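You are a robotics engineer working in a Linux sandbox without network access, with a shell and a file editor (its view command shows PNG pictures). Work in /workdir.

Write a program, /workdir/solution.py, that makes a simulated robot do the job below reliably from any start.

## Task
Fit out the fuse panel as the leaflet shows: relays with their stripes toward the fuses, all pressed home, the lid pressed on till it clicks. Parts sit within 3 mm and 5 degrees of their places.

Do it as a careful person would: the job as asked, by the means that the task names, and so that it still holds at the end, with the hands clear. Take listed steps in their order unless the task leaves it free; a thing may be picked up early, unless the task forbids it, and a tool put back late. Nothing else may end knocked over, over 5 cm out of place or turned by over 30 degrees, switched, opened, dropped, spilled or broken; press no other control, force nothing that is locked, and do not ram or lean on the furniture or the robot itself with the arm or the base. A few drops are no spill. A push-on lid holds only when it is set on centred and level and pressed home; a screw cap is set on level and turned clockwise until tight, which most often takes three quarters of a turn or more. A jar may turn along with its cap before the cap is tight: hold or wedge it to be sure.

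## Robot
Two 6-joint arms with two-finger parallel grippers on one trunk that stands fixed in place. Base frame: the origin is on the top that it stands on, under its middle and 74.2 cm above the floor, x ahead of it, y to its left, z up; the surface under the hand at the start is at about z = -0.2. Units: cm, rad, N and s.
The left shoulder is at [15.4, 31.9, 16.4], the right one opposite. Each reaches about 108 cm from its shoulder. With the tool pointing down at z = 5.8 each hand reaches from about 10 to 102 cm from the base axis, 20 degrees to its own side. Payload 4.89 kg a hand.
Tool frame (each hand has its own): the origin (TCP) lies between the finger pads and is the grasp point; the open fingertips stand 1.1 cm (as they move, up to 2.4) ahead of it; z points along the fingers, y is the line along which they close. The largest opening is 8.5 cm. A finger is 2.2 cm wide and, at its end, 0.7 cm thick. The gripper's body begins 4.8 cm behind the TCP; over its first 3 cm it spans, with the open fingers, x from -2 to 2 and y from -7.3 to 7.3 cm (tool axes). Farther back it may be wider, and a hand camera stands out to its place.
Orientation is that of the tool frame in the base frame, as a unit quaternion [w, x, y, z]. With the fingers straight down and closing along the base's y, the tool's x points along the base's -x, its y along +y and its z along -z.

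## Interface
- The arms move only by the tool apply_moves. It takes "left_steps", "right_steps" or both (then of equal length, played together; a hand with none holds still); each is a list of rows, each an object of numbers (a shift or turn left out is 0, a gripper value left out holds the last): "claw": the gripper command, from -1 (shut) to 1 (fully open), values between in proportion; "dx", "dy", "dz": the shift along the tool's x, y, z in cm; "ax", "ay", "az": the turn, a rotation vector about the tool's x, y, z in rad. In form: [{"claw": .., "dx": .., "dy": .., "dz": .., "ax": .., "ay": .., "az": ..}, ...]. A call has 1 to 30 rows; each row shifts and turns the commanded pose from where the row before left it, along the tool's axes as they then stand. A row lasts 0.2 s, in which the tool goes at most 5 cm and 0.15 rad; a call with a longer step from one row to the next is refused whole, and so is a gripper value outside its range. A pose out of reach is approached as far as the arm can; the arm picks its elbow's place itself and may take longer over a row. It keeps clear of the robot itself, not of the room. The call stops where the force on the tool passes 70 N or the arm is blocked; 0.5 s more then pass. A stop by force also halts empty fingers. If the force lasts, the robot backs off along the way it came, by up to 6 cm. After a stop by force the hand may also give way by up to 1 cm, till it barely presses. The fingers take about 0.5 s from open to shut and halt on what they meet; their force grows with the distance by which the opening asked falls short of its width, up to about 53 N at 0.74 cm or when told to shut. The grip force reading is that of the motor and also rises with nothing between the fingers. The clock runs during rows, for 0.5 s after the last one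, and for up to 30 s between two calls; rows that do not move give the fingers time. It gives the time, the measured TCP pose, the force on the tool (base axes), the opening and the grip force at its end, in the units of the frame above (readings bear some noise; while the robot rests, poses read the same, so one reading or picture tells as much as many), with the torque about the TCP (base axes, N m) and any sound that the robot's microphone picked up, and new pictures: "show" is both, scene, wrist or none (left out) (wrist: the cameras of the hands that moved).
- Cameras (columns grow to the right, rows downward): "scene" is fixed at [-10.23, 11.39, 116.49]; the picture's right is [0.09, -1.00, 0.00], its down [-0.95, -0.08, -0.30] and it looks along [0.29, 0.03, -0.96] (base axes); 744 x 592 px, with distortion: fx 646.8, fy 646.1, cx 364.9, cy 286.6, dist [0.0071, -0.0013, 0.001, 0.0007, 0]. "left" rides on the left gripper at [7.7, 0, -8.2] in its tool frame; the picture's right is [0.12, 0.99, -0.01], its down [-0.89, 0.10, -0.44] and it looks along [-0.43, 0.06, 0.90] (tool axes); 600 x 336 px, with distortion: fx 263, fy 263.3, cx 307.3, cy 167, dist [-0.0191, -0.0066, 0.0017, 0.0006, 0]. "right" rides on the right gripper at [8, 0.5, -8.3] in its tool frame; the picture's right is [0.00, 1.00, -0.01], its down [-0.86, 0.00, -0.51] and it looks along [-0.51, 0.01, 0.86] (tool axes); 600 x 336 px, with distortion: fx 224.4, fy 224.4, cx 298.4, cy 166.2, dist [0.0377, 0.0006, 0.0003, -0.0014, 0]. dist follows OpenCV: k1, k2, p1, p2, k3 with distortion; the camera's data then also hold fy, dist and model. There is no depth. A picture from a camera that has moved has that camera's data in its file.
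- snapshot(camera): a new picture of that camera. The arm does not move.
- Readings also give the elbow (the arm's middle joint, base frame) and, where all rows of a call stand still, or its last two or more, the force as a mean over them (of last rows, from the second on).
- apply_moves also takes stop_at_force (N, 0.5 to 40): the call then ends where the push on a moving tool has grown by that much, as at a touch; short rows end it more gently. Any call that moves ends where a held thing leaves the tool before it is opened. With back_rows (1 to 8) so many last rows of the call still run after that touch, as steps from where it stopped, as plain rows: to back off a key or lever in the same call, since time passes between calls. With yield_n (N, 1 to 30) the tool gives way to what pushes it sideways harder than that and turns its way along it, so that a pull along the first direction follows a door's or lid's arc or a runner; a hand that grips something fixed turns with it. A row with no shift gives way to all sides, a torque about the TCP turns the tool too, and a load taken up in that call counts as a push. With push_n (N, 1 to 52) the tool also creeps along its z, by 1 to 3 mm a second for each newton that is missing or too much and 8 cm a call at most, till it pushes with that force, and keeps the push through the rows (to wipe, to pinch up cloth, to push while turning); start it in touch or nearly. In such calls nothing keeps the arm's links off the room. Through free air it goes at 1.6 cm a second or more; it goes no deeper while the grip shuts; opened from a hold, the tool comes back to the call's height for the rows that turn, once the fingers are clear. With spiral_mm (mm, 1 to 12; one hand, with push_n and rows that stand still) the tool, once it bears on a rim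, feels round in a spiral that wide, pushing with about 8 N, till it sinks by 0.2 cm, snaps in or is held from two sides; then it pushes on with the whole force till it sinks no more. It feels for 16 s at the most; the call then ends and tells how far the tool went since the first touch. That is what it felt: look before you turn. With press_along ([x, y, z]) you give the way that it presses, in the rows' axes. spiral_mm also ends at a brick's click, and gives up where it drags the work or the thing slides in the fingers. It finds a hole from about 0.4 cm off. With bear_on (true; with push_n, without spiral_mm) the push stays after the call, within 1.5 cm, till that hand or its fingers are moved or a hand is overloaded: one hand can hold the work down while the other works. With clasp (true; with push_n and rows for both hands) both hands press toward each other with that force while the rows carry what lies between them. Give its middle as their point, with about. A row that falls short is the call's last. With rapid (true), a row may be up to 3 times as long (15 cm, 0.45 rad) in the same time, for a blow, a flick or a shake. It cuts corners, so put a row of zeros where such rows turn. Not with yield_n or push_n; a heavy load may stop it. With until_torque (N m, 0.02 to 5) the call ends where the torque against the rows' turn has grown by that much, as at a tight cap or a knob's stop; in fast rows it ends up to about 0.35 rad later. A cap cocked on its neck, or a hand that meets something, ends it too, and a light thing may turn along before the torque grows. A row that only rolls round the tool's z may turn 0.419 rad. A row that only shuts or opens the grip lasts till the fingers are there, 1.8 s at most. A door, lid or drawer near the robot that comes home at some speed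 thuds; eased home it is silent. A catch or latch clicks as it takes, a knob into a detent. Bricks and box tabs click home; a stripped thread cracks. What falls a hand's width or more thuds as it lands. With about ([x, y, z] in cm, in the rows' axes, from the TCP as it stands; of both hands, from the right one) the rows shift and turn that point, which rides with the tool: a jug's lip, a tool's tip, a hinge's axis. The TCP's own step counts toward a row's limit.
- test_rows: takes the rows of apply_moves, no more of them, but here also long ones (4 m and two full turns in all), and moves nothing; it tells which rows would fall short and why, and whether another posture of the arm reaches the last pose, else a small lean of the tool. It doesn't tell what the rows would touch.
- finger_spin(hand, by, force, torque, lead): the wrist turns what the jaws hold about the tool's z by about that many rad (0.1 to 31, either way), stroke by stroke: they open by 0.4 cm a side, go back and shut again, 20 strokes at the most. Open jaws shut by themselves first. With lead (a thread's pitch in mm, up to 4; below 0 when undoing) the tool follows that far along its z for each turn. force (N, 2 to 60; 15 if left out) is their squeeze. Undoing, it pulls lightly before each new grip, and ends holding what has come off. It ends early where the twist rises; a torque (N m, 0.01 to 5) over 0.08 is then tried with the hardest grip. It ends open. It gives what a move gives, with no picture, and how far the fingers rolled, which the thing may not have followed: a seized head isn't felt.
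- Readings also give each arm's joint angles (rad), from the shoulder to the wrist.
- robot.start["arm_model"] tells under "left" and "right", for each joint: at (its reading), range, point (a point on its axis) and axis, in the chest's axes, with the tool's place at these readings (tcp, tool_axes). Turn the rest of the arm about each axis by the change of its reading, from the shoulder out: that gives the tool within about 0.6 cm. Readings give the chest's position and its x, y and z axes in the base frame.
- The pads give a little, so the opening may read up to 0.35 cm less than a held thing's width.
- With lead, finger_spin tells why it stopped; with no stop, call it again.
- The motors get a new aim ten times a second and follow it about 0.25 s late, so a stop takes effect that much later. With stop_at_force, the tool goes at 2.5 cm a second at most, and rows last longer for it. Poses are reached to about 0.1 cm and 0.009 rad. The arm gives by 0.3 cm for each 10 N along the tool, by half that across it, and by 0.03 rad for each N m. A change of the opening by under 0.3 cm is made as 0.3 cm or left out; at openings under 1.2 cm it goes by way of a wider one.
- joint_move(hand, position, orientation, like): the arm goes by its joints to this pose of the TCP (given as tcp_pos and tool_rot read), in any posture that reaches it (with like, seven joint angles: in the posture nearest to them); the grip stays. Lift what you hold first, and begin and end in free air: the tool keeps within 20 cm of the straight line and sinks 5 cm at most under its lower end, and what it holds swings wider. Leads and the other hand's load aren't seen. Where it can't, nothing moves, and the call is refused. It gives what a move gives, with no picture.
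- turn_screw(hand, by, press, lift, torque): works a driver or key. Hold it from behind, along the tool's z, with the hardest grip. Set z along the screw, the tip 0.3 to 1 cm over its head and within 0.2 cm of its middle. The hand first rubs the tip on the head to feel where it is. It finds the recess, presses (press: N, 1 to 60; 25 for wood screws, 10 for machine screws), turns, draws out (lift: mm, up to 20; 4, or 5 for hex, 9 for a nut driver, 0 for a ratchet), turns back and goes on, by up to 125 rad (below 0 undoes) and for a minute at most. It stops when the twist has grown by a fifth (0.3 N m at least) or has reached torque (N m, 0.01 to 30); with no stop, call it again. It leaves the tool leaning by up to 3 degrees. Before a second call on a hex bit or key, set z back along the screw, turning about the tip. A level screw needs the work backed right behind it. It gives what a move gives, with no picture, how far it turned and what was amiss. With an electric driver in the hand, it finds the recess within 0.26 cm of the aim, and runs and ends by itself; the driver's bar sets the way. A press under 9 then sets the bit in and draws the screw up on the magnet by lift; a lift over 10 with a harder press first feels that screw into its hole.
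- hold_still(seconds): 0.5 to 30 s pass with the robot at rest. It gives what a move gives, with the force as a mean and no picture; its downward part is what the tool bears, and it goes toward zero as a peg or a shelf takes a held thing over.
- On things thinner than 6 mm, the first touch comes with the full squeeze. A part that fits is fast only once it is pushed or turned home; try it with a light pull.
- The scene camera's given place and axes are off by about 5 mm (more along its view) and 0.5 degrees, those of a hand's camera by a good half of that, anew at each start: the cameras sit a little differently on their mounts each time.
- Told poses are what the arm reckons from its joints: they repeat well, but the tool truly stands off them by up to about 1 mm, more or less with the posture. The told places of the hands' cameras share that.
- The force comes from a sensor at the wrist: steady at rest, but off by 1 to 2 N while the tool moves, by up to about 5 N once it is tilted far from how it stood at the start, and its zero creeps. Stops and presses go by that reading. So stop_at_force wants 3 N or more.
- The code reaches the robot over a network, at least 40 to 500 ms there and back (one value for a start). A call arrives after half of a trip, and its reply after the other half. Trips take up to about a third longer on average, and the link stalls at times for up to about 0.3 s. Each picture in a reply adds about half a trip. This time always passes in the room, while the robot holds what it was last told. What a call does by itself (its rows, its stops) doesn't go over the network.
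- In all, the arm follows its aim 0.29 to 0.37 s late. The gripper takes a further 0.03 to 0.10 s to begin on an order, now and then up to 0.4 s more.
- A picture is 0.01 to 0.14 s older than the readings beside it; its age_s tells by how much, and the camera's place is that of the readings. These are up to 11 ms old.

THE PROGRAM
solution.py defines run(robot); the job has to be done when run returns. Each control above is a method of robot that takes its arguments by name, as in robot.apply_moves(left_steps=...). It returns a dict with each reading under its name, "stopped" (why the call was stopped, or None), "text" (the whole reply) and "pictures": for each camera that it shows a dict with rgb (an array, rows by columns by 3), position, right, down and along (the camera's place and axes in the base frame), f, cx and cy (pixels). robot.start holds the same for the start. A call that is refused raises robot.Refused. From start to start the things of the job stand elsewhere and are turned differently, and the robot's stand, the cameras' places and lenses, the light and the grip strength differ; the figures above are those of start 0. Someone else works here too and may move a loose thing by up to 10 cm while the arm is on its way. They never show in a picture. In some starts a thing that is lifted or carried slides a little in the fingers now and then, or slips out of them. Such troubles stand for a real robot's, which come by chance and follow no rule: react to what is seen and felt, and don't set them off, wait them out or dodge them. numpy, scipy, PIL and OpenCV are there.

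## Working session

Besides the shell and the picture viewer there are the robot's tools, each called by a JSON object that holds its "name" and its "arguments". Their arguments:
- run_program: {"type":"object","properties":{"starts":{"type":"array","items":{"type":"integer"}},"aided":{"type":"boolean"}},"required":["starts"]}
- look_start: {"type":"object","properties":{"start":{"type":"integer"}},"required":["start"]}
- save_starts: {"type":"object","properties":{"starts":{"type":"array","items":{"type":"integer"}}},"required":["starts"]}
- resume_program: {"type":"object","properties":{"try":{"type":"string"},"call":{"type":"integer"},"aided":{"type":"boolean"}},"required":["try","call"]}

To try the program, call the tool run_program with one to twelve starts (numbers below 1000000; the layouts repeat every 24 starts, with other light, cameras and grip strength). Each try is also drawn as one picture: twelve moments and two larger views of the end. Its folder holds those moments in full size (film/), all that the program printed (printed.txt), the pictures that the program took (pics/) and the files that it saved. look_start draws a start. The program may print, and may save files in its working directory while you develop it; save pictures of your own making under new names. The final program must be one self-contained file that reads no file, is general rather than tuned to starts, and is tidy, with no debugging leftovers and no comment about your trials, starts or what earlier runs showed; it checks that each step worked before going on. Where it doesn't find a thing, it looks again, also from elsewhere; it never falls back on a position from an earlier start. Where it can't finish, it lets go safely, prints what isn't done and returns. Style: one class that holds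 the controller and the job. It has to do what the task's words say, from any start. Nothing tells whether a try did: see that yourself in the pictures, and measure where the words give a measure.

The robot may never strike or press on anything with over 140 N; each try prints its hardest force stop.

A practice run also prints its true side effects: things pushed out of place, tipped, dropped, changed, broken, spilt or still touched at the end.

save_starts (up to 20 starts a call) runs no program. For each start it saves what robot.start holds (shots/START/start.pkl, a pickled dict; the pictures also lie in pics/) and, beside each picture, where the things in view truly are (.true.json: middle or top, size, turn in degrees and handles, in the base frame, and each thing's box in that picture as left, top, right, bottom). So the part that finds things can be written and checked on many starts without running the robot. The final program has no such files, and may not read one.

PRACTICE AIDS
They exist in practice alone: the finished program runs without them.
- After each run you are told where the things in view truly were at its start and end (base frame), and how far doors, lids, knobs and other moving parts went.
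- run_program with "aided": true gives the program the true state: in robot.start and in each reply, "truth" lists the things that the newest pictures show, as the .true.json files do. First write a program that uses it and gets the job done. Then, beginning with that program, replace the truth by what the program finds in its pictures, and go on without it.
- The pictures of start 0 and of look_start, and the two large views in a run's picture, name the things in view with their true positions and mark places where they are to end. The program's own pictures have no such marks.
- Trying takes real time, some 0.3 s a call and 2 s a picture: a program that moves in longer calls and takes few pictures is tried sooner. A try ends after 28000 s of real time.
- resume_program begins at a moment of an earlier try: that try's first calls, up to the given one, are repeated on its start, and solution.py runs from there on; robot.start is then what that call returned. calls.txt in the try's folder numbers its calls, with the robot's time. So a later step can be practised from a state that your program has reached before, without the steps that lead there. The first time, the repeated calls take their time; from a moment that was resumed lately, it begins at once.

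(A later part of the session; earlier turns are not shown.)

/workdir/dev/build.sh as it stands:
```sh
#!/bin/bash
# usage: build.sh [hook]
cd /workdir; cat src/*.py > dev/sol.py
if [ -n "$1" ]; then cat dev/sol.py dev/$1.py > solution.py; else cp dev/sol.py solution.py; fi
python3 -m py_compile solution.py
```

```bash
cd /workdir; cat src/20_motion.py src/30_camera.py
```

```text
    # ------------------------------------------------------------------ what is in the way

    def size(self, thing):
        return np.multiply(BODY[thing.kind], self.scale)

    def middle(self, thing):
        return carry(thing.pose, [self.size(thing) * Z / 2])[0]

    def boxes_of(self, thing):
        body = self.size(thing)
        boxes = [box(thing.pose, body * Z / 2, body)]
        if thing.kind in BELOW_BODY:
            below = np.multiply(BELOW_BODY[thing.kind], self.scale)
            boxes.append(box(thing.pose, (body + below / 2) * Z, below))
        return boxes

    def panel_boxes(self):
        """The socket block, its base, the screwed ears and the connectors at the back."""
        shapes = [((0, 0, -2), (20, 13.4, 4)), ((0, -0.1, -2.7), (21, 14.6, 2.6)), ((0, 0, -3.7), (25.8, 2.4, 0.6))]
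        shapes += [((u, 7.9, -2.75), (3.7, 1.6, 1.9)) for u in (-5.7, 0, 5.7)]
        return [box(self.panel, *np.multiply(shape, self.scale)) for shape in shapes]

    def bench(self):
        return box(self.panel, (0, 6, -PANEL_HEIGHT * self.scale - 1), (126, 80, 2))

    def leaflet_box(self, margin):
        width, height = self.leaflet.size
        return box(self.leaflet.pose, (0, height / 2, -10), np.add((width, height, 20), 2 * margin))

    def fixtures(self, skip=None):
        """Boxes round everything but the loose parts."""
        plates = [box(shift(self.shoulder(hand) * (1, 1, 0)), -Z, (20, 20, 2)) for hand in HANDS]
        boxes = [plate for plate in plates if skip is None or box_distance(self.middle(skip) - 0.3 * Z, [plate]) > 0]
        for thing in (*self.large.values(), *self.seated.values()):
            boxes += self.boxes_of(thing) * (thing is not skip)
        if self.panel is not None:
            boxes += self.panel_boxes()
        if self.leaflet is not None:
            boxes.append(self.leaflet_box(0.3))
        return boxes

    def obstacles(self, skip=None):
        return self.fixtures(skip) + [piece for part in self.parts if part is not skip for piece in self.boxes_of(part)]

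    def clearance(self, hand, joints, opening=None, hand_too=True):
        """Room to spare between an arm and everything but the other arm's moving links."""
        arm = self.body(hand, joints, opening)
        links = np.concatenate([arm.forearm, arm.knuckle, arm.wrist], -2)
        end = np.concatenate([arm.wrist, arm.hand], -2)
        boxes = self.obstacles()
        if self.panel is not None:
            boxes.append(box(self.panel, (0, 100, 0), (400, 118, 400)))  # the wall behind the bench

        def from_room(balls, floor):
            return (np.minimum(box_distance(balls[..., :3], boxes), balls[..., 2] - floor) - balls[..., 3]).min(-1)

        gaps = [from_room(links, self.table + 3) - 2,
                ball_gap(arm.all, self.posts(hand)) - 1,
                ball_gap(np.concatenate([arm.knuckle, end], -2), arm.root) - 1.5,
                ball_gap(end, arm.forearm) - 0.5, ball_gap(arm.hand, arm.knuckle) - 0.5]
        if hand_too:
            gaps.append(from_room(arm.hand, self.table + self.headroom) - 1)
            if self.held[hand] is not None:
                load = carry_balls(arm.tool, self.load_balls(self.held[hand]))
                over_bench = -box_distance(arm.tool[..., :3, 3], [box(self.panel, (0, 4, 0), (116, 70, 200))])
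                gaps += [from_room(load, self.table + 3) - 0.5, ball_gap(load, arm.root), ball_gap(load, self.mast()), over_bench]
        return np.min(gaps, 0)

    def load_balls(self, thing):
        if thing.kind == "lid":
            balls = grid(np.linspace(-8.5, 8.5, 6), np.linspace(-5.3, 5.3, 4), [4.4], [2.7])
        else:
            balls = np.array([(0, 0, 1.8, 2.1)])
        return carry_balls(thing.grip, balls * self.scale)

    def arm_balls(self, hand):
        arm = self.body(hand, self.joints(hand))
        if self.held[hand] is None:
            return arm.all
        return np.vstack([arm.all, carry_balls(arm.tool, self.load_balls(self.held[hand]))])

    # ------------------------------------------------------------------ moving

    def play(self, hand, rows, **options):
        """Send rows to an arm; tells why it stopped, if it did."""
        for first in range(0, len(rows), 30):
            self.reply = self.robot.apply_moves(**{hand + "_steps": rows[first:first + 30]}, **options)
            self.clicks += any(sound in str(self.reply.get("heard")) for sound in ("snap", "click"))
            if self.reply["stopped"]:
                self.aim = {side: self.tool(side) for side in HANDS}
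                break
        for side, thing in self.held.items():
            if thing and self.opening(side) < 0.15:
                self.held[side], self.lost_at = None, self.tool(side)[:3, 3]
                raise RuntimeError(f"the {thing.kind} slipped out of the fingers")
        return self.reply["stopped"]

    @staticmethod
    def rows_through(poses):
        return [dict(zip(ROW_KEYS, np.concatenate(step_between(a, b)).tolist())) for a, b in zip(poses, poses[1:])]

    def follow(self, hand, poses, opening=None, pressing=False, **options):
        """Move through poses that lie a row apart. Unless it is meant to press, the hand has to arrive."""
        rows = self.rows_through([self.aim[hand], *poses]) + [STILL]
        if opening is not None:
            rows[0]["claw"] = 2 * opening / WIDEST - 1
        self.aim[hand] = poses[-1]
        stopped = self.play(hand, rows, **options)
        if not pressing:
            off, twist = map(norm, step_between(self.tool(hand), poses[-1]))
            if off > 0.2 or twist > 0.02:
                self.aim[hand] = self.tool(hand)
            if stopped or off > 2.5 or twist > 0.15:
                raise RuntimeError(f"the {hand} hand did not arrive: {stopped or 'it fell short'}")
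        return stopped

    def line(self, hand, goal, stride=3.0, **options):
        offset, twist = step_between(self.aim[hand], goal)
        share = np.linspace(0, 1, int(max(norm(offset) / stride, norm(twist) / 0.12)) + 2)[1:, None]
        return self.follow(hand, list(self.aim[hand] @ shift(share * offset) @ turn(share * twist)), **options)

    def settle(self, hand, goal):
        """Make up for what the hand stands off its goal."""
        for _ in range(2):
            offset, twist = step_between(self.tool(hand), goal)
            if norm(offset) < 0.06 and norm(twist) < 0.009:
                break
            self.aim[hand] = self.tool(hand)
            self.line(hand, goal)

    def jaws(self, hand, opening):
        self.play(hand, [{"claw": 2 * opening / WIDEST - 1}])
        return self.opening(hand)

    def route(self, hand, goal, opening):
        """Joint angles of the corners of a clear way to the goal, or None."""
        start = self.inverse(hand, self.aim[hand])[0]
        other = self.arm_balls(OTHER[hand])
        sweep = np.array([60, 60, 50, 28, 25, 11])

        def spare(joints):
            return np.minimum(self.clearance(hand, joints, opening), ball_gap(self.body(hand, joints, opening).all, other) - 2)

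        ends = np.array([start, goal])
        owed = np.minimum(spare(ends), 0) - 0.2

        def free(a, b):
            way = np.linspace(a, b, int(np.abs(b - a) @ sweep / 2) + 2)
            allowed = np.minimum((owed + 0.05 * np.abs(way[:, None] - ends) @ sweep).min(1), 0)
            return all(np.all(spare(way[::stride]) >= allowed[::stride]) for stride in (6, 1))

        if free(start, goal):
            return [start, goal]
        vias = start + self.random.uniform(0, 1, (1200, 1)) * (goal - start)
        vias += self.random.normal(size=vias.shape) * np.geomspace(0.05, 1, len(vias))[:, None] / JOINT_COST
        vias = vias[np.all((vias > JOINT_LOW) & (vias < JOINT_HIGH), 1)]
        vias = vias[self.inverse(hand, self.forward(hand, vias)[0])[1] & (spare(vias) > 0.3)]
        vias = vias[np.argsort(self.effort(start, vias) + self.effort(goal, vias))]
        firsts, lasts = [], []
        for via in np.vstack([vias[:40], vias[40::5]]):
            leaves, arrives = free(start, via), free(via, goal)
            if leaves and arrives:
                return [start, via, goal]
            pairs = [(via, last) for last in lasts[-3:] if leaves] + [(first, via) for first in firsts[-3:] if arrives]
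            for pair in pairs:
                if free(*pair):
                    return [start, *pair, goal]
            firsts += [via] * leaves
            lasts += [via] * arrives
        return None

    @staticmethod
    def effort(a, b):
        return norm((b - a) * JOINT_COST, axis=-1)

    def drive(self, hand, corners, opening=None):
        """Play a way in joint space as rows."""
        way = np.vstack([np.linspace(a, b, int(np.abs(b - a).sum() / 0.015) + 2) for a, b in zip(corners, corners[1:])])
        poses = self.forward(hand, way)[0]
        stride = 4.0 if self.held[hand] is None else 2.8
        kept, last = [], 0
        for i in range(1, len(way)):
            offset, twist = step_between(poses[last], poses[i])
            if norm(offset) > stride - 0.5 or norm(twist) > 0.13 or np.abs(way[i] - way[last]).max() > 0.17 or i == len(way) - 1:
                kept.append(poses[i])
                last = i
        self.follow(hand, kept, opening)

    def make_room(self, hand, space, gap):
        """Swing an arm to the nearest resting posture that leaves the given balls clear."""
        now = self.joints(hand)
        rests = np.array([(pan, lift, elbow, lift + elbow, np.pi / 2, now[5]) for pan in np.arange(-1.6, 2.5, 0.1)
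                          for lift, elbow in ((-0.3, 2.1), (-0.5, 2.0), (-0.35, 1.45))])
        gaps = ball_gap(self.body(hand, rests).all, space)
        cost = self.effort(now, rests) + 2 * np.maximum(gap - gaps, 0) + 100 * (self.clearance(hand, rests) < 0)
        for rest in rests[np.argsort(cost)[:4]]:
            corners = self.route(hand, rest, self.opening(hand))
            if corners:
                return self.drive(hand, corners)
        raise RuntimeError(f"the {hand} arm finds no way to stand aside")

    def try_travel(self, hand, goal, opening, space):
        """Take an arm to these joint angles; the other arm gives way, also out of the further space named."""
        other = OTHER[hand]
        widest = max(opening or 0, self.opening(hand))
        needed = np.vstack([self.body(hand, goal, widest).all, *space])
        busy = other in self.way_out
        corners = self.route(hand, goal, widest) if busy or ball_gap(needed, self.arm_balls(other)) > 2.5 else None
        for gap in (5, 15):
            if corners is None and not busy:
                swept = self.body(hand, np.linspace(self.joints(hand), goal, 6), widest).all.reshape(-1, 4)
                self.make_room(other, np.vstack([needed, swept - (0, 0, 0, 2)]), gap)
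                corners = self.route(hand, goal, widest)
        if corners is not None:
            self.drive(hand, corners, opening)
        return corners is not None

    def travel(self, hand, pose, opening=None, onward=None):
        """Take a hand to a pose through free air, and clear the space for the pose that it is to go on to."""
        offset, twist = map(norm, step_between(self.aim[hand], pose))
        if offset < 1 and twist < 0.1 and (opening is None or abs(opening - self.opening(hand)) < 0.3):
            return self.settle(hand, pose)
        space = () if onward is None else self.body(hand, self.inverse(hand, onward)[0], opening).all
        if not self.try_travel(hand, self.inverse(hand, pose)[0], opening, space):
            raise RuntimeError(f"the {hand} arm finds no clear way")
        self.settle(hand, pose)

    def creep(self, hand, goal):
        """Go straight in among things until something is touched; tells how much of the way is left."""
        self.way_out.setdefault(hand, self.aim[hand])
        touched = self.line(hand, goal, 0.5, pressing=True, stop_at_force=6)
        left = norm((goal - self.tool(hand))[:3, 3])
        return left if touched or left > 0.4 else 0.0

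    def push(self, hand, force, lowest):
        """Push straight down in small steps until a click, a force or a height is reached, then ease off."""
        start, clicks = self.tool(hand), self.clicks
        for _ in range(12):
            load, strayed = np.array(self.reply[hand + "_force"]), (self.tool(hand) - start)[:3, 3]
            if self.clicks > clicks or load[2] > force - 3 or self.tool(hand)[2, 3] < lowest:
                break
            step = np.append((load / 100 - strayed)[:2], -min(0.45, (force - load[2]) / STIFFNESS))
            if self.line(hand, shift(step) @ self.aim[hand], 0.25, pressing=True):
                break
        self.line(hand, self.tool(hand), 1, pressing=True)

    def is_held_in(self, hand):
        """Whether what a hand grips resists a light nudge to either side."""
        rest, loads = self.aim[hand], []
        for nudge in (0.25, -0.25, 0):
            self.line(hand, rest @ shift(nudge * Y), pressing=True)
            loads.append(self.reply[hand + "_force"] @ rest[:3, 1])
        print("nudge", np.round(loads, 1))
        return loads[1] - loads[0] > 6

    def back_out(self, hand):
        if hand in self.way_out:
            self.line(hand, self.way_out.pop(hand), 1.5)

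    # ------------------------------------------------------------------ cameras

    @staticmethod
    def told_pose(picture):
        return frame(picture["position"], picture["along"], picture["down"])

    def mount(self, hand):
        """The told place of a hand's camera in its tool frame."""
        mean = np.mean(self.mounts[hand], 0)
        return frame(mean[:3, 3], mean[:3, 2], mean[:3, 1])

    def look(self, hand):
        """A new picture of a hand's camera, with the distance at which the robot itself blocks each ray."""
        picture = self.robot.snapshot(camera=hand)["pictures"][hand]
        told = self.told_pose(picture)
        self.mounts[hand].append(inv(self.tool(hand)) @ told)
        if hand not in self.rays:
            height, width = picture["rgb"].shape[:2]
            matrix = np.array([[picture["f"], 0, picture["cx"]], [0, picture["fy"], picture["cy"]], [0, 0, 1]])
            flat = cv2.undistortPoints(grid(range(height), range(width))[:, None, ::-1].copy(), matrix, np.array(picture["dist"]))
            self.rays[hand] = unit(np.insert(flat.reshape(height, width, 2), 2, 1, -1)).astype(np.float32)
        view = Item(hand=hand, picture=picture, told=told, pose=told @ self.lens[hand], tool=told @ inv(self.mount(hand)),
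                    tone=self.tone(cv2.GaussianBlur(picture["rgb"].astype(np.float32), (0, 0), 0.7)))
        rays = self.rays[hand][1::3, 1::3]
        depth = np.full(rays.shape[:2], 999, np.float32)
        balls = np.vstack([self.mast()] + [self.body(side, self.joints(side), fine=True).all for side in HANDS])
        for *centre, radius in carry_balls(inv(view.pose), balls):
            if norm(centre) > radius + 2.5:
                along = rays @ np.float32(centre)
                miss = np.dot(centre, centre) - along ** 2
                hit = (along > 0) & (miss < (1.1 * radius + 0.1) ** 2)
                depth[hit] = np.minimum(depth[hit], along[hit] - np.sqrt(np.maximum(radius ** 2 - miss[hit], 0)))
        view.robot = cv2.resize(depth, view.tone.shape[1::-1], interpolation=cv2.INTER_NEAREST)
        return view

    @staticmethod
    def tone(rgb):
        """Colours as log brightness, log red over green and log blue over green."""
        red, green, blue = np.moveaxis(np.log(np.asarray(rgb, np.float32) + 15), -1, 0)
        return np.stack([(red + green + blue) / 3, red - green, blue - green], -1)

    @staticmethod
    def project(view, points):
        """Pixel columns and rows of points; those out of the lens's field come out far off the picture."""
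        local = (points - view.pose[:3, 3]) @ view.pose[:3, :3]
        depth = np.maximum(local[..., 2], 1e-3)
        x, y = local[..., 0] / depth, local[..., 1] / depth
        picture = view.picture
        k1, k2, p1, p2, k3 = picture["dist"]
        r = np.minimum(x * x + y * y, 4)
        gain = 1 + r * (k1 + r * (k2 + r * k3)) + 2 * np.clip(p1 * y + p2 * x, -0.1, 0.1)
        return np.stack([(x * gain + p2 * r) * picture["f"] + picture["cx"],
                         (y * gain + p1 * r) * picture["fy"] + picture["cy"]], -1)

    @staticmethod
    def sample(image, pixels):
        """An image's values at any array of pixel places; zero off the picture."""
        flat = np.clip(pixels, -9, 9999).reshape(-1, 2).astype(np.float32)
        places = np.pad(flat, ((0, -len(flat) % 1024), (0, 0))).reshape(-1, 1024, 2)
        values = cv2.remap(image, places, None, cv2.INTER_LINEAR).reshape((-1,) + image.shape[2:])
        return values[:len(flat)].reshape(pixels.shape[:-1] + image.shape[2:])

    def in_sight(self, view, points, depth=None):
        """Which points are in the picture and not hidden, by the robot or by what a depth image holds."""
        pixels = np.rint(self.project(view, points))
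        inside = np.all((pixels > 2) & (pixels < np.subtract(view.robot.shape[::-1], 3)), -1)
        return inside & (self.sample(view.robot if depth is None else depth, pixels) > norm(points - view.pose[:3, 3], axis=-1) - 0.2)

    @staticmethod
    def ray_depth(eye, rays, boxes):
        """How far rays from one point go until they meet a box."""
        depth = np.full(rays.shape[:-1], 999, np.float32)
        for pose, half in boxes:
            origin, slope = (eye - pose[:3, 3]) @ pose[:3, :3], 1 / (rays @ pose[:3, :3] + 1e-9)
            enter, leave = (-origin * slope - half * np.abs(slope)).max(-1), (-origin * slope + half * np.abs(slope)).min(-1)
            depth = np.where((enter < leave) & (leave > 0), np.minimum(depth, enter), depth)
        return depth.astype(np.float32)

    def look_at(self, target, side, distance, hands=HANDS, down=None, loyalty=6.0):
        """Take a picture of a point from about the given side and distance; down sets the picture's turn."""
        target = np.asarray(target, float)
        sides = unit(np.vstack([[side], unit(side) + self.random.normal(size=(70, 3)) * np.linspace(0.05, 0.6, 70)[:, None]]))
        sides = sides[sides[:, 2] > 0.35]
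        eyes = target + sides * distance * np.append(1, self.random.uniform(1, 1.25, len(sides) - 1))[:, None]
        lengths = norm(eyes - target, axis=1)
        blocked = self.ray_depth(target, sides, [b for b in self.obstacles() if box_distance(target, [b]) > 0.9]) < lengths
        sight = np.insert(np.linspace(eyes, target, 12, axis=1)[:, 1:], 3, 1.5, -1)
        angles = np.arange(0, 2 * np.pi, np.pi / 8)
        downs = np.stack([np.cos(angles), np.sin(angles), 0 * angles], -1)
        options = []
        for hand in hands:
            gaze = frame(self.mount(hand)[:3, 3], (-0.27, 0, 1), -X)
            joints, reached = self.inverse(hand, frame(eyes[:, None], -sides[:, None], downs) @ inv(gaze))
            arm = self.body(hand, joints, WIDEST)
            links = np.concatenate([arm.root, arm.forearm], -2)
            shaded = np.minimum(ball_gap(links, sight[:, None]), ball_gap(sight, self.posts(hand))[:, None]) < 0
            cost = loyalty * (norm(sides - unit(side), axis=1) + lengths / distance)[:, None] + 20 * (blocked[:, None] | shaded)
            crowded = ball_gap(arm.all, self.arm_balls(OTHER[hand])) < 2.5
            cost += self.effort(self.joints(hand), joints) + crowded * (50 if self.held[OTHER[hand]] else 1.5)
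            if down is not None:
                cost += loyalty * norm(downs - down, axis=1)
            cost[~reached | (self.clearance(hand, joints, WIDEST) < 0.3)] = np.inf
            options += [(cost[i, j], hand, joints[i, j], sight[i]) for i, j in enumerate(cost.argmin(1)) if cost[i, j] < np.inf]
        for _, hand, joints, sight in sorted(options, key=lambda option: option[0])[:12:3]:
            if self.try_travel(hand, joints, WIDEST, () if self.held[OTHER[hand]] else sight):
                return self.look(hand)
        raise RuntimeError("no camera can be brought to look there")
```

```bash
cd /workdir; cat src/60_grasp.py src/70_pass.py; cat dev/log.py
```

```text
    # ------------------------------------------------------------------ picking up and setting down

    def best_reach(self, hand, goals, costs, opening, boxes, best=None):
        """Improve on the best choice so far with the cheapest of these tool poses that the hand can go straight in to."""
        best = best or Item(cost=np.inf, hand=None)
        joints, reached = self.inverse(hand, goals[:, None] @ shift(np.outer((-STANDOFF, 0), Z)))
        reached = reached.all(1) & (np.abs(joints[:, 0] - joints[:, 1]).max(1) < 0.7)
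        costs = np.where(reached, costs + 0.15 * self.effort(self.joints(hand), joints[:, 0]), np.inf)
        balls = self.hand_balls(opening, fine=True)
        wanted = np.clip(0.75 - 0.1 * balls[:, 2], 0.5, 1.5)
        for batch in np.array_split(np.argsort(costs), len(costs) // 60 + 1):
            batch = batch[costs[batch] < best.cost]
            if not len(batch):
                break
            arm_room = self.clearance(hand, joints[batch], opening, hand_too=False).min(1)
            batch, arm_room = batch[arm_room > -1], arm_room[arm_room > -1]
            if len(batch):
                near = [piece for piece in boxes if box_distance(goals[batch, :3, 3], [piece]).min() < 4 + 2 * piece[1].max()]
                points = carry(goals[batch, None] @ shift(np.outer((-3, 0), Z)), balls[:, :3])
                room = np.minimum(box_distance(points, near), points[..., 2] - self.table + 9 * (balls[:, 2] > -2))
                room = ((room - balls[:, 3]) / wanted).min((1, 2))
                totals = np.where(room > 0, costs[batch] + 3 * ramp(room, 1, 0) ** 2 + np.interp(arm_room, (-1, 0, 1.5), (12, 1, 0)), np.inf)
                if totals.min() < best.cost:
                    best = Item(cost=totals.min(), hand=hand, goal=goals[batch[totals.argmin()]], opening=opening)
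        return best

    def approach(self, choice, opening=None):
        self.travel(choice.hand, choice.goal @ shift(-STANDOFF * Z), opening, choice.goal)

    def span(self, thing, axis):
        """A thing's width along one of its axes, and the point that ends midway between the jaws."""
        size = self.size(thing) + abs(axis[2]) * BELOW_BODY[thing.kind][2] * self.scale * Z
        return np.abs(axis) @ size, size * Z / 2

    @staticmethod
    def by_head(grip):
        """Whether a part can be plugged in as it is held: from above, with the fingers between the rows."""
        return (grip[..., 2, 2] > 0.95) & (np.abs(grip[..., 1, 1]) > 0.9)

    def pad_contact(self, thing, holds, width):
        """For tool poses in a thing's frame: the area that both pads bear on, and how much they leave free below its head."""
        pads = carry(holds, grid((-width / 2, width / 2), np.linspace(-1, 1, 11), self.tip(width) - np.arange(0.1, 3.2, 0.2))[:, (1, 0, 2)])
        size = self.size(thing)
        depth = size / 2 - np.abs(pads - size * Z / 2) + 9 * (np.abs(holds[..., None, :3, 1]) > 0.8)
        areas = [0.04 * pad.sum(-1) for pad in np.split(ramp(depth.min(-1), -0.1, 0.1), 2, -1)]
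        return np.minimum(*areas), np.where(depth[..., :2].min(-1) > -0.3, pads[..., 2], 9).min(-1) - 0.1

    def grasps(self, thing, axis):
        """Tool poses that close on a thing along one of its axes, and how poor each is."""
        (width, centre), size = self.span(thing, axis), self.size(thing)
        bottom = self.middle(thing)[2] - np.abs(thing.pose[2, :3]) @ size / 2
        floor = (bottom if bottom > self.table + 0.4 else self.table) + 0.15
        turns = grid(np.arange(32) * np.pi / 16, (0, -0.1, 0.1, -0.25, 0.25), (0, -0.25, 0.25))
        holds = frame(centre, np.roll(axis, 1), axis) @ spin(Y, turns[:, 0]) @ spin(Z, turns[:, 2]) @ spin(X, turns[:, 1])
        downward = -(thing.pose @ holds)[:, 2, 2]
        costs = 2.5 * (1 - downward) + np.abs(turns) @ (0, 5, 10)
        places = grid(np.arange(-1.5, 1.6, 0.25), [0], np.arange(-0.3, 1, 0.3) - self.tip(width))
        holds, costs = (holds[downward > 0.45, None] @ shift(places)).reshape(-1, 4, 4), np.repeat(costs[downward > 0.45], len(places))
        goals = thing.pose @ holds
        tips = carry(goals, grid((-1.1, 1.1), (-width / 2 - 1, width / 2 + 1), [self.tip(width)]))
        raised = np.maximum(floor - tips[..., 2].min(1), 0) / -goals[:, 2, 2]
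        distinct = (raised < 0.3) | (np.resize(places[:, 2], len(holds)) == places[0, 2])
        holds, costs = (holds @ shift(-np.outer(raised, Z)))[distinct], costs[distinct]
        area, free = self.pad_contact(thing, holds, width)
        ready = self.by_head(holds) | (thing.kind == "lid")
        passable = (axis[2] == 0) & (holds[:, 2, 2] < 0.22) & (free > 0.48 * size[2])
        aside, ahead = carry(inv(holds), [centre])[:, 0, ::2].T
        costs += np.where(ready, np.abs(aside) + np.abs(self.tip(width) - ahead - 0.6) + 20 * (1 - holds[:, 2, 2]) * (thing.kind != "lid"),
                          np.where(passable, 3 * np.maximum(holds[:, 2, 2], 0), 6 + 2 * axis[2]))
        usable = area > 0.4
        goals = thing.pose @ holds[usable, None] @ spin(Z, (0, np.pi))
        return goals.reshape(-1, 4, 4), np.repeat(costs[usable] + 1 / area[usable], 2)

    def plan_grasp(self, thing):
        best, boxes = None, self.obstacles(thing)
        for axis in [Y] if thing.kind == "lid" else [X, Y, Z]:
            goals, costs = self.grasps(thing, axis)
            costs += 0.5 * thing.failures * self.random.uniform(size=len(costs))
            for (play, extra), hand in product(((1.8, 0), (1.1, 0.5), (0.6, 1.5)), HANDS):
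                best = self.best_reach(hand, goals, costs + extra, self.span(thing, axis)[0] + play, boxes, best)
        return best

    def squared(self, thing, grip):
        """A thing's pose in the tool frame once the jaws have centred it and turned it parallel to the pads."""
        index = np.abs(grip[1, :3]).argmax()
        thing.width, centre = self.span(thing, np.eye(3)[index])
        lean = np.cross(grip[:3, index] * np.sign(grip[1, index]), Y)
        pivot = carry(grip, [centre])[0]
        return shift(pivot * (1, 0, 1)) @ turn(unit(lean) * np.arcsin(norm(lean))) @ shift(-pivot) @ grip

    def close_on(self, hand, thing, pose):
        """Shut the jaws on a thing that stands at this pose; it has to be as wide as expected."""
        held, before = Item(**vars(thing)), self.opening(hand)
        held.grip = self.squared(held, inv(self.tool(hand)) @ pose)
        if not -0.45 < self.jaws(hand, 0) - held.width < 0.3:
            self.jaws(hand, before)
            raise RuntimeError(f"the jaws did not close on the {thing.kind}")
        self.held[hand] = held

    def release(self, hand, play):
        thing, self.held[hand] = self.held[hand], None
        thing.pose = self.tool(hand) @ thing.grip
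        self.jaws(hand, thing.width + play)
        return thing

    def pick_up(self, thing, choice):
        hand = choice.hand
        self.approach(choice, choice.opening)
        view = self.look(hand)
        self.appraise(view, self.fixtures(thing))
        spots = carry(thing.pose, grid((-0.25, 0.25), (-0.25, 0.25), (0.25, 0.75)) * self.size(thing))
        if np.sum(self.in_sight(view, spots, view.depth) & (self.chart([view], spots) < 0.3)) > 3:
            raise RuntimeError(f"the {thing.kind} is no longer where it was")
        short = self.creep(hand, choice.goal)
        if short > 0.5:
            raise RuntimeError("the fingers met something on the way down")
        if short:
            self.line(hand, self.aim[hand] @ shift(-0.2 * Z))
        self.close_on(hand, thing, thing.pose)
        self.parts = [part for part in self.parts if part is not thing]
        self.large.pop(thing.kind, None)
        pins = self.boxes_of(thing)[1][0][:3, 3]
        for holder in self.large.values():
            if holder.kind != "lid" and thing.pose[2, 2] < -0.7 and box_distance(pins, self.boxes_of(holder)) < 0.3:
                self.hold_down(OTHER[hand], holder, pins)
        self.back_out(hand)
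        self.back_out(OTHER[hand])

    def fingertip_poses(self, spots, leans):
        """Tool poses that set the shut fingertips on these spots from above, and a cost for the lean of each."""
        heading, lean, roll = grid(np.arange(16) * np.pi / 8, leans, (0, np.pi)).T
        poses = shift(spots)[:, None] @ spin(Z, heading) @ spin(Y, np.pi + lean) @ spin(Z, roll) @ shift(-self.tip(0) * Z)
        return poses.reshape(-1, 4, 4), np.tile(3 * lean, len(spots))

    def hold_down(self, hand, holder, pins):
        """Set the fingertips on a holder, so that it stays behind when a part is pulled out of it."""
        spots = carry(holder.pose, grid(np.linspace(-0.4, 0.4, 9), [0], [-0.5]) * self.size(holder))
        goals, costs = self.fingertip_poses(spots, (0.3, 0.6, 0.85))
        gaps = ball_gap(self.body(hand, self.inverse(hand, goals)[0], 0).all, self.arm_balls(OTHER[hand]))
        costs += np.where(gaps > 1, 0.3 * norm(goals[:, :3, 3] - pins, axis=1), np.inf)
        choice = self.best_reach(hand, goals, costs, 0, self.obstacles(holder))
        if choice.hand:
            self.approach(choice, 0)
            self.creep(hand, shift(-1.5 * Z) @ choice.goal)

    def free_places(self, room):
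        """Level poses on the bench, and a cost that is low where it is clear and easy to reach."""
        cells = self.bench_cells()[::5, ::5].reshape(-1, 3)
        costs = np.maximum(room - box_distance(cells, self.obstacles()), 0) + norm((cells - 36 * X) * (0.16, 0.06, 0), axis=1)
        best, angles = np.argsort(costs)[:25], np.arange(12) * np.pi / 6
        return (shift(cells[best, None]) @ spin(Z, angles)).reshape(-1, 4, 4), np.repeat(costs[best], len(angles))

    def set_down(self, hand):
        """Put what a hand holds on a clear part of the bench."""
        thing = self.held[hand]
        thing.pose = min(CUBE_TURNS, key=lambda rest: (rest @ inv(thing.grip))[2, 2])
        lowest = min(pose[2, 3] - np.abs(pose[2, :3]) @ half for pose, half in self.boxes_of(thing))
        fingers = carry_balls(thing.pose @ inv(thing.grip), self.hand_balls(thing.width, fine=True))
        lowest = min(lowest, np.min(fingers[:, 2] - fingers[:, 3]))
        places, costs = self.free_places(14 if thing.kind == "lid" else 7)
        goals = places @ shift((0.05 - lowest) * Z - self.middle(thing) * (1, 1, 0)) @ thing.pose @ inv(thing.grip)
        choice = self.best_reach(hand, goals, costs, thing.width + 1.5, self.obstacles())
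        if choice.hand is None:
            raise RuntimeError(f"there is no place to set the {thing.kind} down")
        self.approach(choice)
        self.creep(hand, choice.goal)
        self.release(hand, 1.5)
        if thing.kind == "lid":
            self.large["lid"] = thing
        else:
            self.parts.append(thing)
        self.back_out(hand)

    def plan_shove(self, part):
        """Where to set the shut fingertips down behind a hemmed-in part, and the stroke that takes it to open bench."""
        middle, boxes = self.middle(part), self.obstacles(part)
        outline = np.vstack([carry(pose, grid(*[(-1, 0, 1)] * 3) * half) for pose, half in self.boxes_of(part)])
        outline[:, 2] = middle[2]
        posts = np.vstack([self.posts(hand) for hand in HANDS])
        level = min(part.pose[:3, :3].T, key=lambda axis: abs(axis[2])) * (1, 1, 0)
        lengths, best = np.arange(0, 10, 0.5), Item(cost=np.inf, hand=None)
        for eighth in range(8):
            way = spin(Z, eighth * np.pi / 4)[:3, :3] @ unit(level)
            places = outline + lengths[:, None, None] * way
            gaps = np.minimum(box_distance(places, boxes).min(1), ball_gap(np.insert(places, 3, 3, -1), posts) / 2)
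            gains = (np.minimum(gaps, 2.2) - gaps[0] - 0.05 * lengths) * (np.minimum.accumulate(gaps) > min(gaps[0], 0) - 0.25)
            if gains.max() < 0.3:
                continue
            behind = np.max((middle - outline) @ way) + 1.4
            stroke = (lengths[gains.argmax()] + 0.6) * way
            goals, costs = self.fingertip_poses(middle - behind * way + np.outer((-0.2, 0.1), Z), (0, 0.3))
            swept = [(shift(-share * stroke) @ pose, half) for pose, half in boxes for share in (0, 0.33, 0.67, 1)]
            for hand in HANDS:
                best = self.best_reach(hand, goals, costs + eighth % 2 - 2 * gains.max(), 0, swept, best)
                vars(best).setdefault("stroke", stroke)
        return best

    def shove_clear(self, part):
        choice = self.plan_shove(part)
        hand = choice.hand
        if hand is None:
            raise RuntimeError(f"the {part.kind} is out of the fingers' reach")
        self.approach(choice, 0)
        if self.creep(hand, choice.goal):
            self.line(hand, shift(0.2 * Z) @ self.aim[hand])
        self.creep(hand, shift(choice.stroke) @ self.aim[hand])
        self.way_out[hand] = self.aim[hand] @ shift(-STANDOFF * Z)
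        self.back_out(hand)
        part.pose = shift(0.7 * choice.stroke) @ part.pose

    # ------------------------------------------------------------------ from hand to hand

    def head_hold(self, part):
        """The pose of the taking tool in a held part's frame. Its fingers pass between the giver's only on a fuse."""
        size = self.size(part)
        free = self.pad_contact(part, inv(part.grip), part.width)[1]
        depth = min(1.5 * self.scale, np.inf if part.kind == "fuse" and part.width > size[1] else free - 0.15)
        return shift((depth - self.tip(size[1])) * Z)

    def passable(self, part):
        hold = inv(part.grip)
        return abs(hold[2, 1]) < 0.5 and hold[2, 2] < 0.35 and self.pad_contact(part, hold, part.width)[1] > (0.9 if part.kind == "relay" else 0.6)

    def plan_meeting(self, giver):
        """Where a held part is to change hands, and the taking tool's pose in its frame."""
        part, taker = self.held[giver], OTHER[giver]
        openings = {giver: part.width + 1.6, taker: self.size(part)[1] + 1.4}
        count = 5000
        places = self.random.uniform((20, -32, self.table + 11), (48, 32, self.table + 24), (count, 3))
        toward = INWARD[giver] * Y + self.random.normal(size=(count, 3)) * (0.7, 0, 0.25)
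        poses = frame(places, toward, self.random.normal(size=(count, 3))) @ inv(frame(0 * Z, part.grip[2, :3] - Z, (0.5, 0.6, 0.1)))
        poses[0] = self.aim[giver] @ part.grip
        below = poses[:, :3, 3] * (1, 1, 0) + self.table * Z
        risk = 2 * ramp(box_distance(below, self.fixtures()), 8, 0) + 0.1 * poses[:, 2, 3]
        risk[0] = -9 if norm(poses[0, :3, 3] - self.aim[taker][:3, 3]) < 2 * STANDOFF else np.inf
        best = Item(cost=np.inf)
        for hold in self.head_hold(part) @ spin(Z, (0, np.pi)):
            holds = {giver: inv(part.grip), taker: hold}
            balls = {hand: self.hand_balls(openings[hand], fine=True) for hand in HANDS}
            if any(ball_gap(carry_balls(holds[hand], balls[hand][balls[hand][:, 2] < -1.5]),
                            carry_balls(holds[OTHER[hand]], balls[OTHER[hand]])) < 0.1 for hand in HANDS):
                continue
            joints, costs = {}, risk.copy()
            for hand in HANDS:
                joints[hand], reached = self.inverse(hand, (poses @ holds[hand])[:, None] @ shift(np.outer((0, -STANDOFF - 1), Z)))
                tilt = 1 + (poses @ holds[hand])[:, 2, 2]
                costs += np.where(reached.all(1), 0.3 * self.effort(self.joints(hand), joints[hand][:, 0]) + 3 * tilt ** 2, np.inf)
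            for batch in np.array_split(np.argsort(costs), count // 50):
                batch = batch[costs[batch] < best.cost]
                if not len(batch):
                    break
                arms = {hand: self.body(hand, joints[hand][batch], openings[hand]) for hand in HANDS}
                clear = ball_gap(arms[giver].all[:, 0], arms[taker].all[:, 1]) > 2.7
                for hand in HANDS:
                    links = arms[hand].all[:, 0, :-arms[hand].hand.shape[-2]]
                    clear &= self.clearance(hand, joints[hand][batch], openings[hand]).min(1) > np.where(batch, 0.5, -0.5)
                    clear &= ball_gap(links, arms[OTHER[hand]].all[:, 0]) > 2.7
                if clear.any():
                    best = Item(cost=costs[batch[clear][0]], pose=poses[batch[clear][0]], hold=hold, opening=openings[taker])
        if best.cost == np.inf:
            raise RuntimeError("the hands find no place to meet")
        return best

    def meet(self, giver):
        """Bring the free hand in front of the head of the part that the other holds; tells where it is to grip."""
        for _ in range(3):
            meeting = self.plan_meeting(giver)
            offering, taking = meeting.pose @ inv(self.held[giver].grip), meeting.pose @ meeting.hold
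            self.travel(giver, offering)
            self.travel(OTHER[giver], taking @ shift(-(STANDOFF + 1) * Z), meeting.opening)
            if np.allclose(self.aim[giver], offering, atol=0.3):
                return self.tool(giver) @ self.held[giver].grip @ meeting.hold
        raise RuntimeError("the arms keep getting in each other's way")

    def measure_grip(self, hand, views):
        """How a part sits in the fingers. It takes clear signs in the pictures to overrule what was thought."""
        part, tool = self.held[hand], self.tool(hand)
        size, pose = self.size(part), tool @ part.grip
        for view in views:
            self.appraise(view, [])
        shape, printed = self.box_score(views, size, part.colour.tone), self.print_score(views, part.kind, part.colour, pose)
        to_head = shift(-size * Z / 2)
        expected = self.by_stripe(printed, pose) @ inv(to_head)

        def score(poses):
            moved = norm((poses - expected)[:, :3, 3] @ tool[:3, :3] * (1, 2, 1), axis=1)
            turned = norm((poses - expected)[:, :3, :3], axis=(1, 2))
            return shape(poses) + 0.5 * printed(poses @ to_head) - 0.22 * np.hypot(moved, 1.2 * turned)
        slid = self.fit_box(score, expected, (0.35, 0.2), tool[:3, 1])[0]
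        options = np.array([expected, slid, self.fit_box(score, slid, (0.1, 0.1))[0]])
        return inv(tool) @ options[np.argmax(score(options) - (0, 0.04, 0.12))] @ to_head

    def hand_over(self, giver):
        """Let the other hand take a part by its head."""
        part, taker = self.held[giver], OTHER[giver]
        self.meet(giver)
        part.grip = self.measure_grip(giver, [self.look(hand) for hand in HANDS])
        if not self.passable(part):
            raise RuntimeError(f"the {part.kind} has slid too far in the fingers")
        goal = self.meet(giver)
        if self.creep(taker, goal) > (0.6 if part.kind == "fuse" else 0.35):
            raise RuntimeError("the taking fingers met something")
        self.close_on(taker, part, self.tool(giver) @ part.grip)
        del self.way_out[taker]
        self.release(giver, 1.6)
        self.line(giver, self.aim[giver] @ shift(-STANDOFF * Z), 1.5)
        self.held[taker].grip = self.measure_grip(taker, [self.look(hand) for hand in HANDS])
        return taker


def run(robot):
    import pickle, time, copy, traceback, builtins
    J = FusePanelFitter(robot); rec = []; t0 = time.time(); stack = []; log = open('log.txt', 'w'); out = open('rec2.pkl', 'wb')
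    np.set_printoptions(precision=2, suppress=True, linewidth=200)
    KEYS = 'panel scale table lens panel_for leaflet white wood held large parts seated plan aim headroom'.split()
    pickle.dump(dict(robot.start), out)
    def say(*a): log.write('%4d %4d ' % (J.reply['time'], time.time() - t0) + ' ' * len(stack) + ' '.join(map(str, a)) + '\n'); log.flush()
    def state(): return dict({k: vars(J)[k] for k in KEYS}, mounts={h: [J.mount(h)] for h in HANDS}, reply={k: v for k, v in J.reply.items() if k not in ('pictures', 'truth', 'text')})
    class R:
        start = robot.start; Refused = robot.Refused; n = 0; calls = 0
        @staticmethod
        def snapshot(camera):
            o = robot.snapshot(camera=camera); p = o['pictures'][camera]; R.calls += 1
            pickle.dump(dict(n=R.n, call=R.calls, tag=tuple(stack), hand=camera, picture=dict(p, rgb=cv2.imencode('.png', p['rgb'])[1]), truth=o.get('truth'), state=state()), out); out.flush()
            p['n'] = R.n; R.n += 1
            return o
        @staticmethod
        def apply_moves(**k):
            o = robot.apply_moves(**k); R.calls += 1; h = 'left' if 'left_steps' in k else 'right'
            F = max(norm(o[s + '_force']) for s in HANDS)
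            if o['stopped'] or o.get('heard') or 'push_n' in k or F > 12:
                say('*call', R.calls, h, {a: b for a, b in k.items() if 'steps' not in a and a != 'press_along'}, (o["stopped"] or "").split("): ")[-1][:60], o.get("heard"), o[h + '_tcp_pos'], 'F', o[h + '_force'], 'w', o[h + '_gripper_width'], [v for a, v in o.items() if 'went' in a])
            return o
    J.robot = R
    globals()["print"] = lambda *a: say(*a) if a[0] == "nudge" else builtins.print(*a)
    def short(a):
        if isinstance(a, list) and a and hasattr(a[0], 'picture'): return 'pics%s' % [v.picture['n'] for v in a]
        if isinstance(a, list): return '[%s]' % ', '.join(map(short, a[:3])) + ('+%d' % (len(a) - 3) if len(a) > 3 else '')
        if hasattr(a, 'kind'):
            c = getattr(a, 'colour', None)
            return '%s%s q%.2f %s' % (a.kind, J.middle(a).round(1), a.quality, '' if c is None else 'h%d' % np.degrees(c.hue) if c.saturation > .25 else 'L%.2f' % c.light)
        if hasattr(a, 'goal'): return '%s c%.1f o%.1f' % (a.hand, a.cost, a.opening)
        if hasattr(a, 'hold'): return 'c%.1f %s' % (a.cost, a.pose[:3, 3].round(0))
        if isinstance(a, np.ndarray): return str(a[..., :3, 3].reshape(-1, 3)[0] if a.ndim > 1 else a)
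        return '.' if isinstance(a, Item) else '%.2f' % a if isinstance(a, float) else str(a)
    def wrap(name):
        f = getattr(J, name)
        def g(*a, **k):
            head = name + ' ' + ' '.join(map(short, a)); before = {h: t.grip.copy() for h, t in J.held.items() if t}
            if name in OUTER: say(head, 'call', R.calls, 'pic', R.n)
            stack.append(name)
            try: r = f(*a, **k)
            except Exception as e:
                if not getattr(e, 'told', 0): say('!!', name, e, 'call', R.calls, 'pic', R.n); e.told = 1; pickle.dump(dict(fail=str(e), call=R.calls, tag=tuple(stack), state=state()), out)
                raise
            finally: stack.pop()
            if name == 'measure_grip': d, w = step_between(before[a[0]], r); say(head, d, w)
            elif name not in OUTER: say(head, '->', short(r))
            return r
        g.__name__ = name; setattr(J, name, g)
    OUTER = 'get_bearings survey fit_seat fit_lid pick_up set_down shove_clear hand_over plug_in stand_clear check_seats'.split()
    for name in OUTER + 'note_parts note_large plan_grasp plan_meeting measure_grip feel_in press_on calibrate is_held_in hold_down'.split():
        if hasattr(J, name): wrap(name)
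    try: J.work()
    except Exception: say(traceback.format_exc()); print(traceback.format_exc()[-600:])
    say('END'); print('sim %d real %d pics %d' % (J.reply['time'], time.time() - t0, R.n))
```

```bash
cd /workdir; dev/build.sh log; df -h . | tail -1
```

```text
/dev/vda        252G  3.9G   78G   5% /
```

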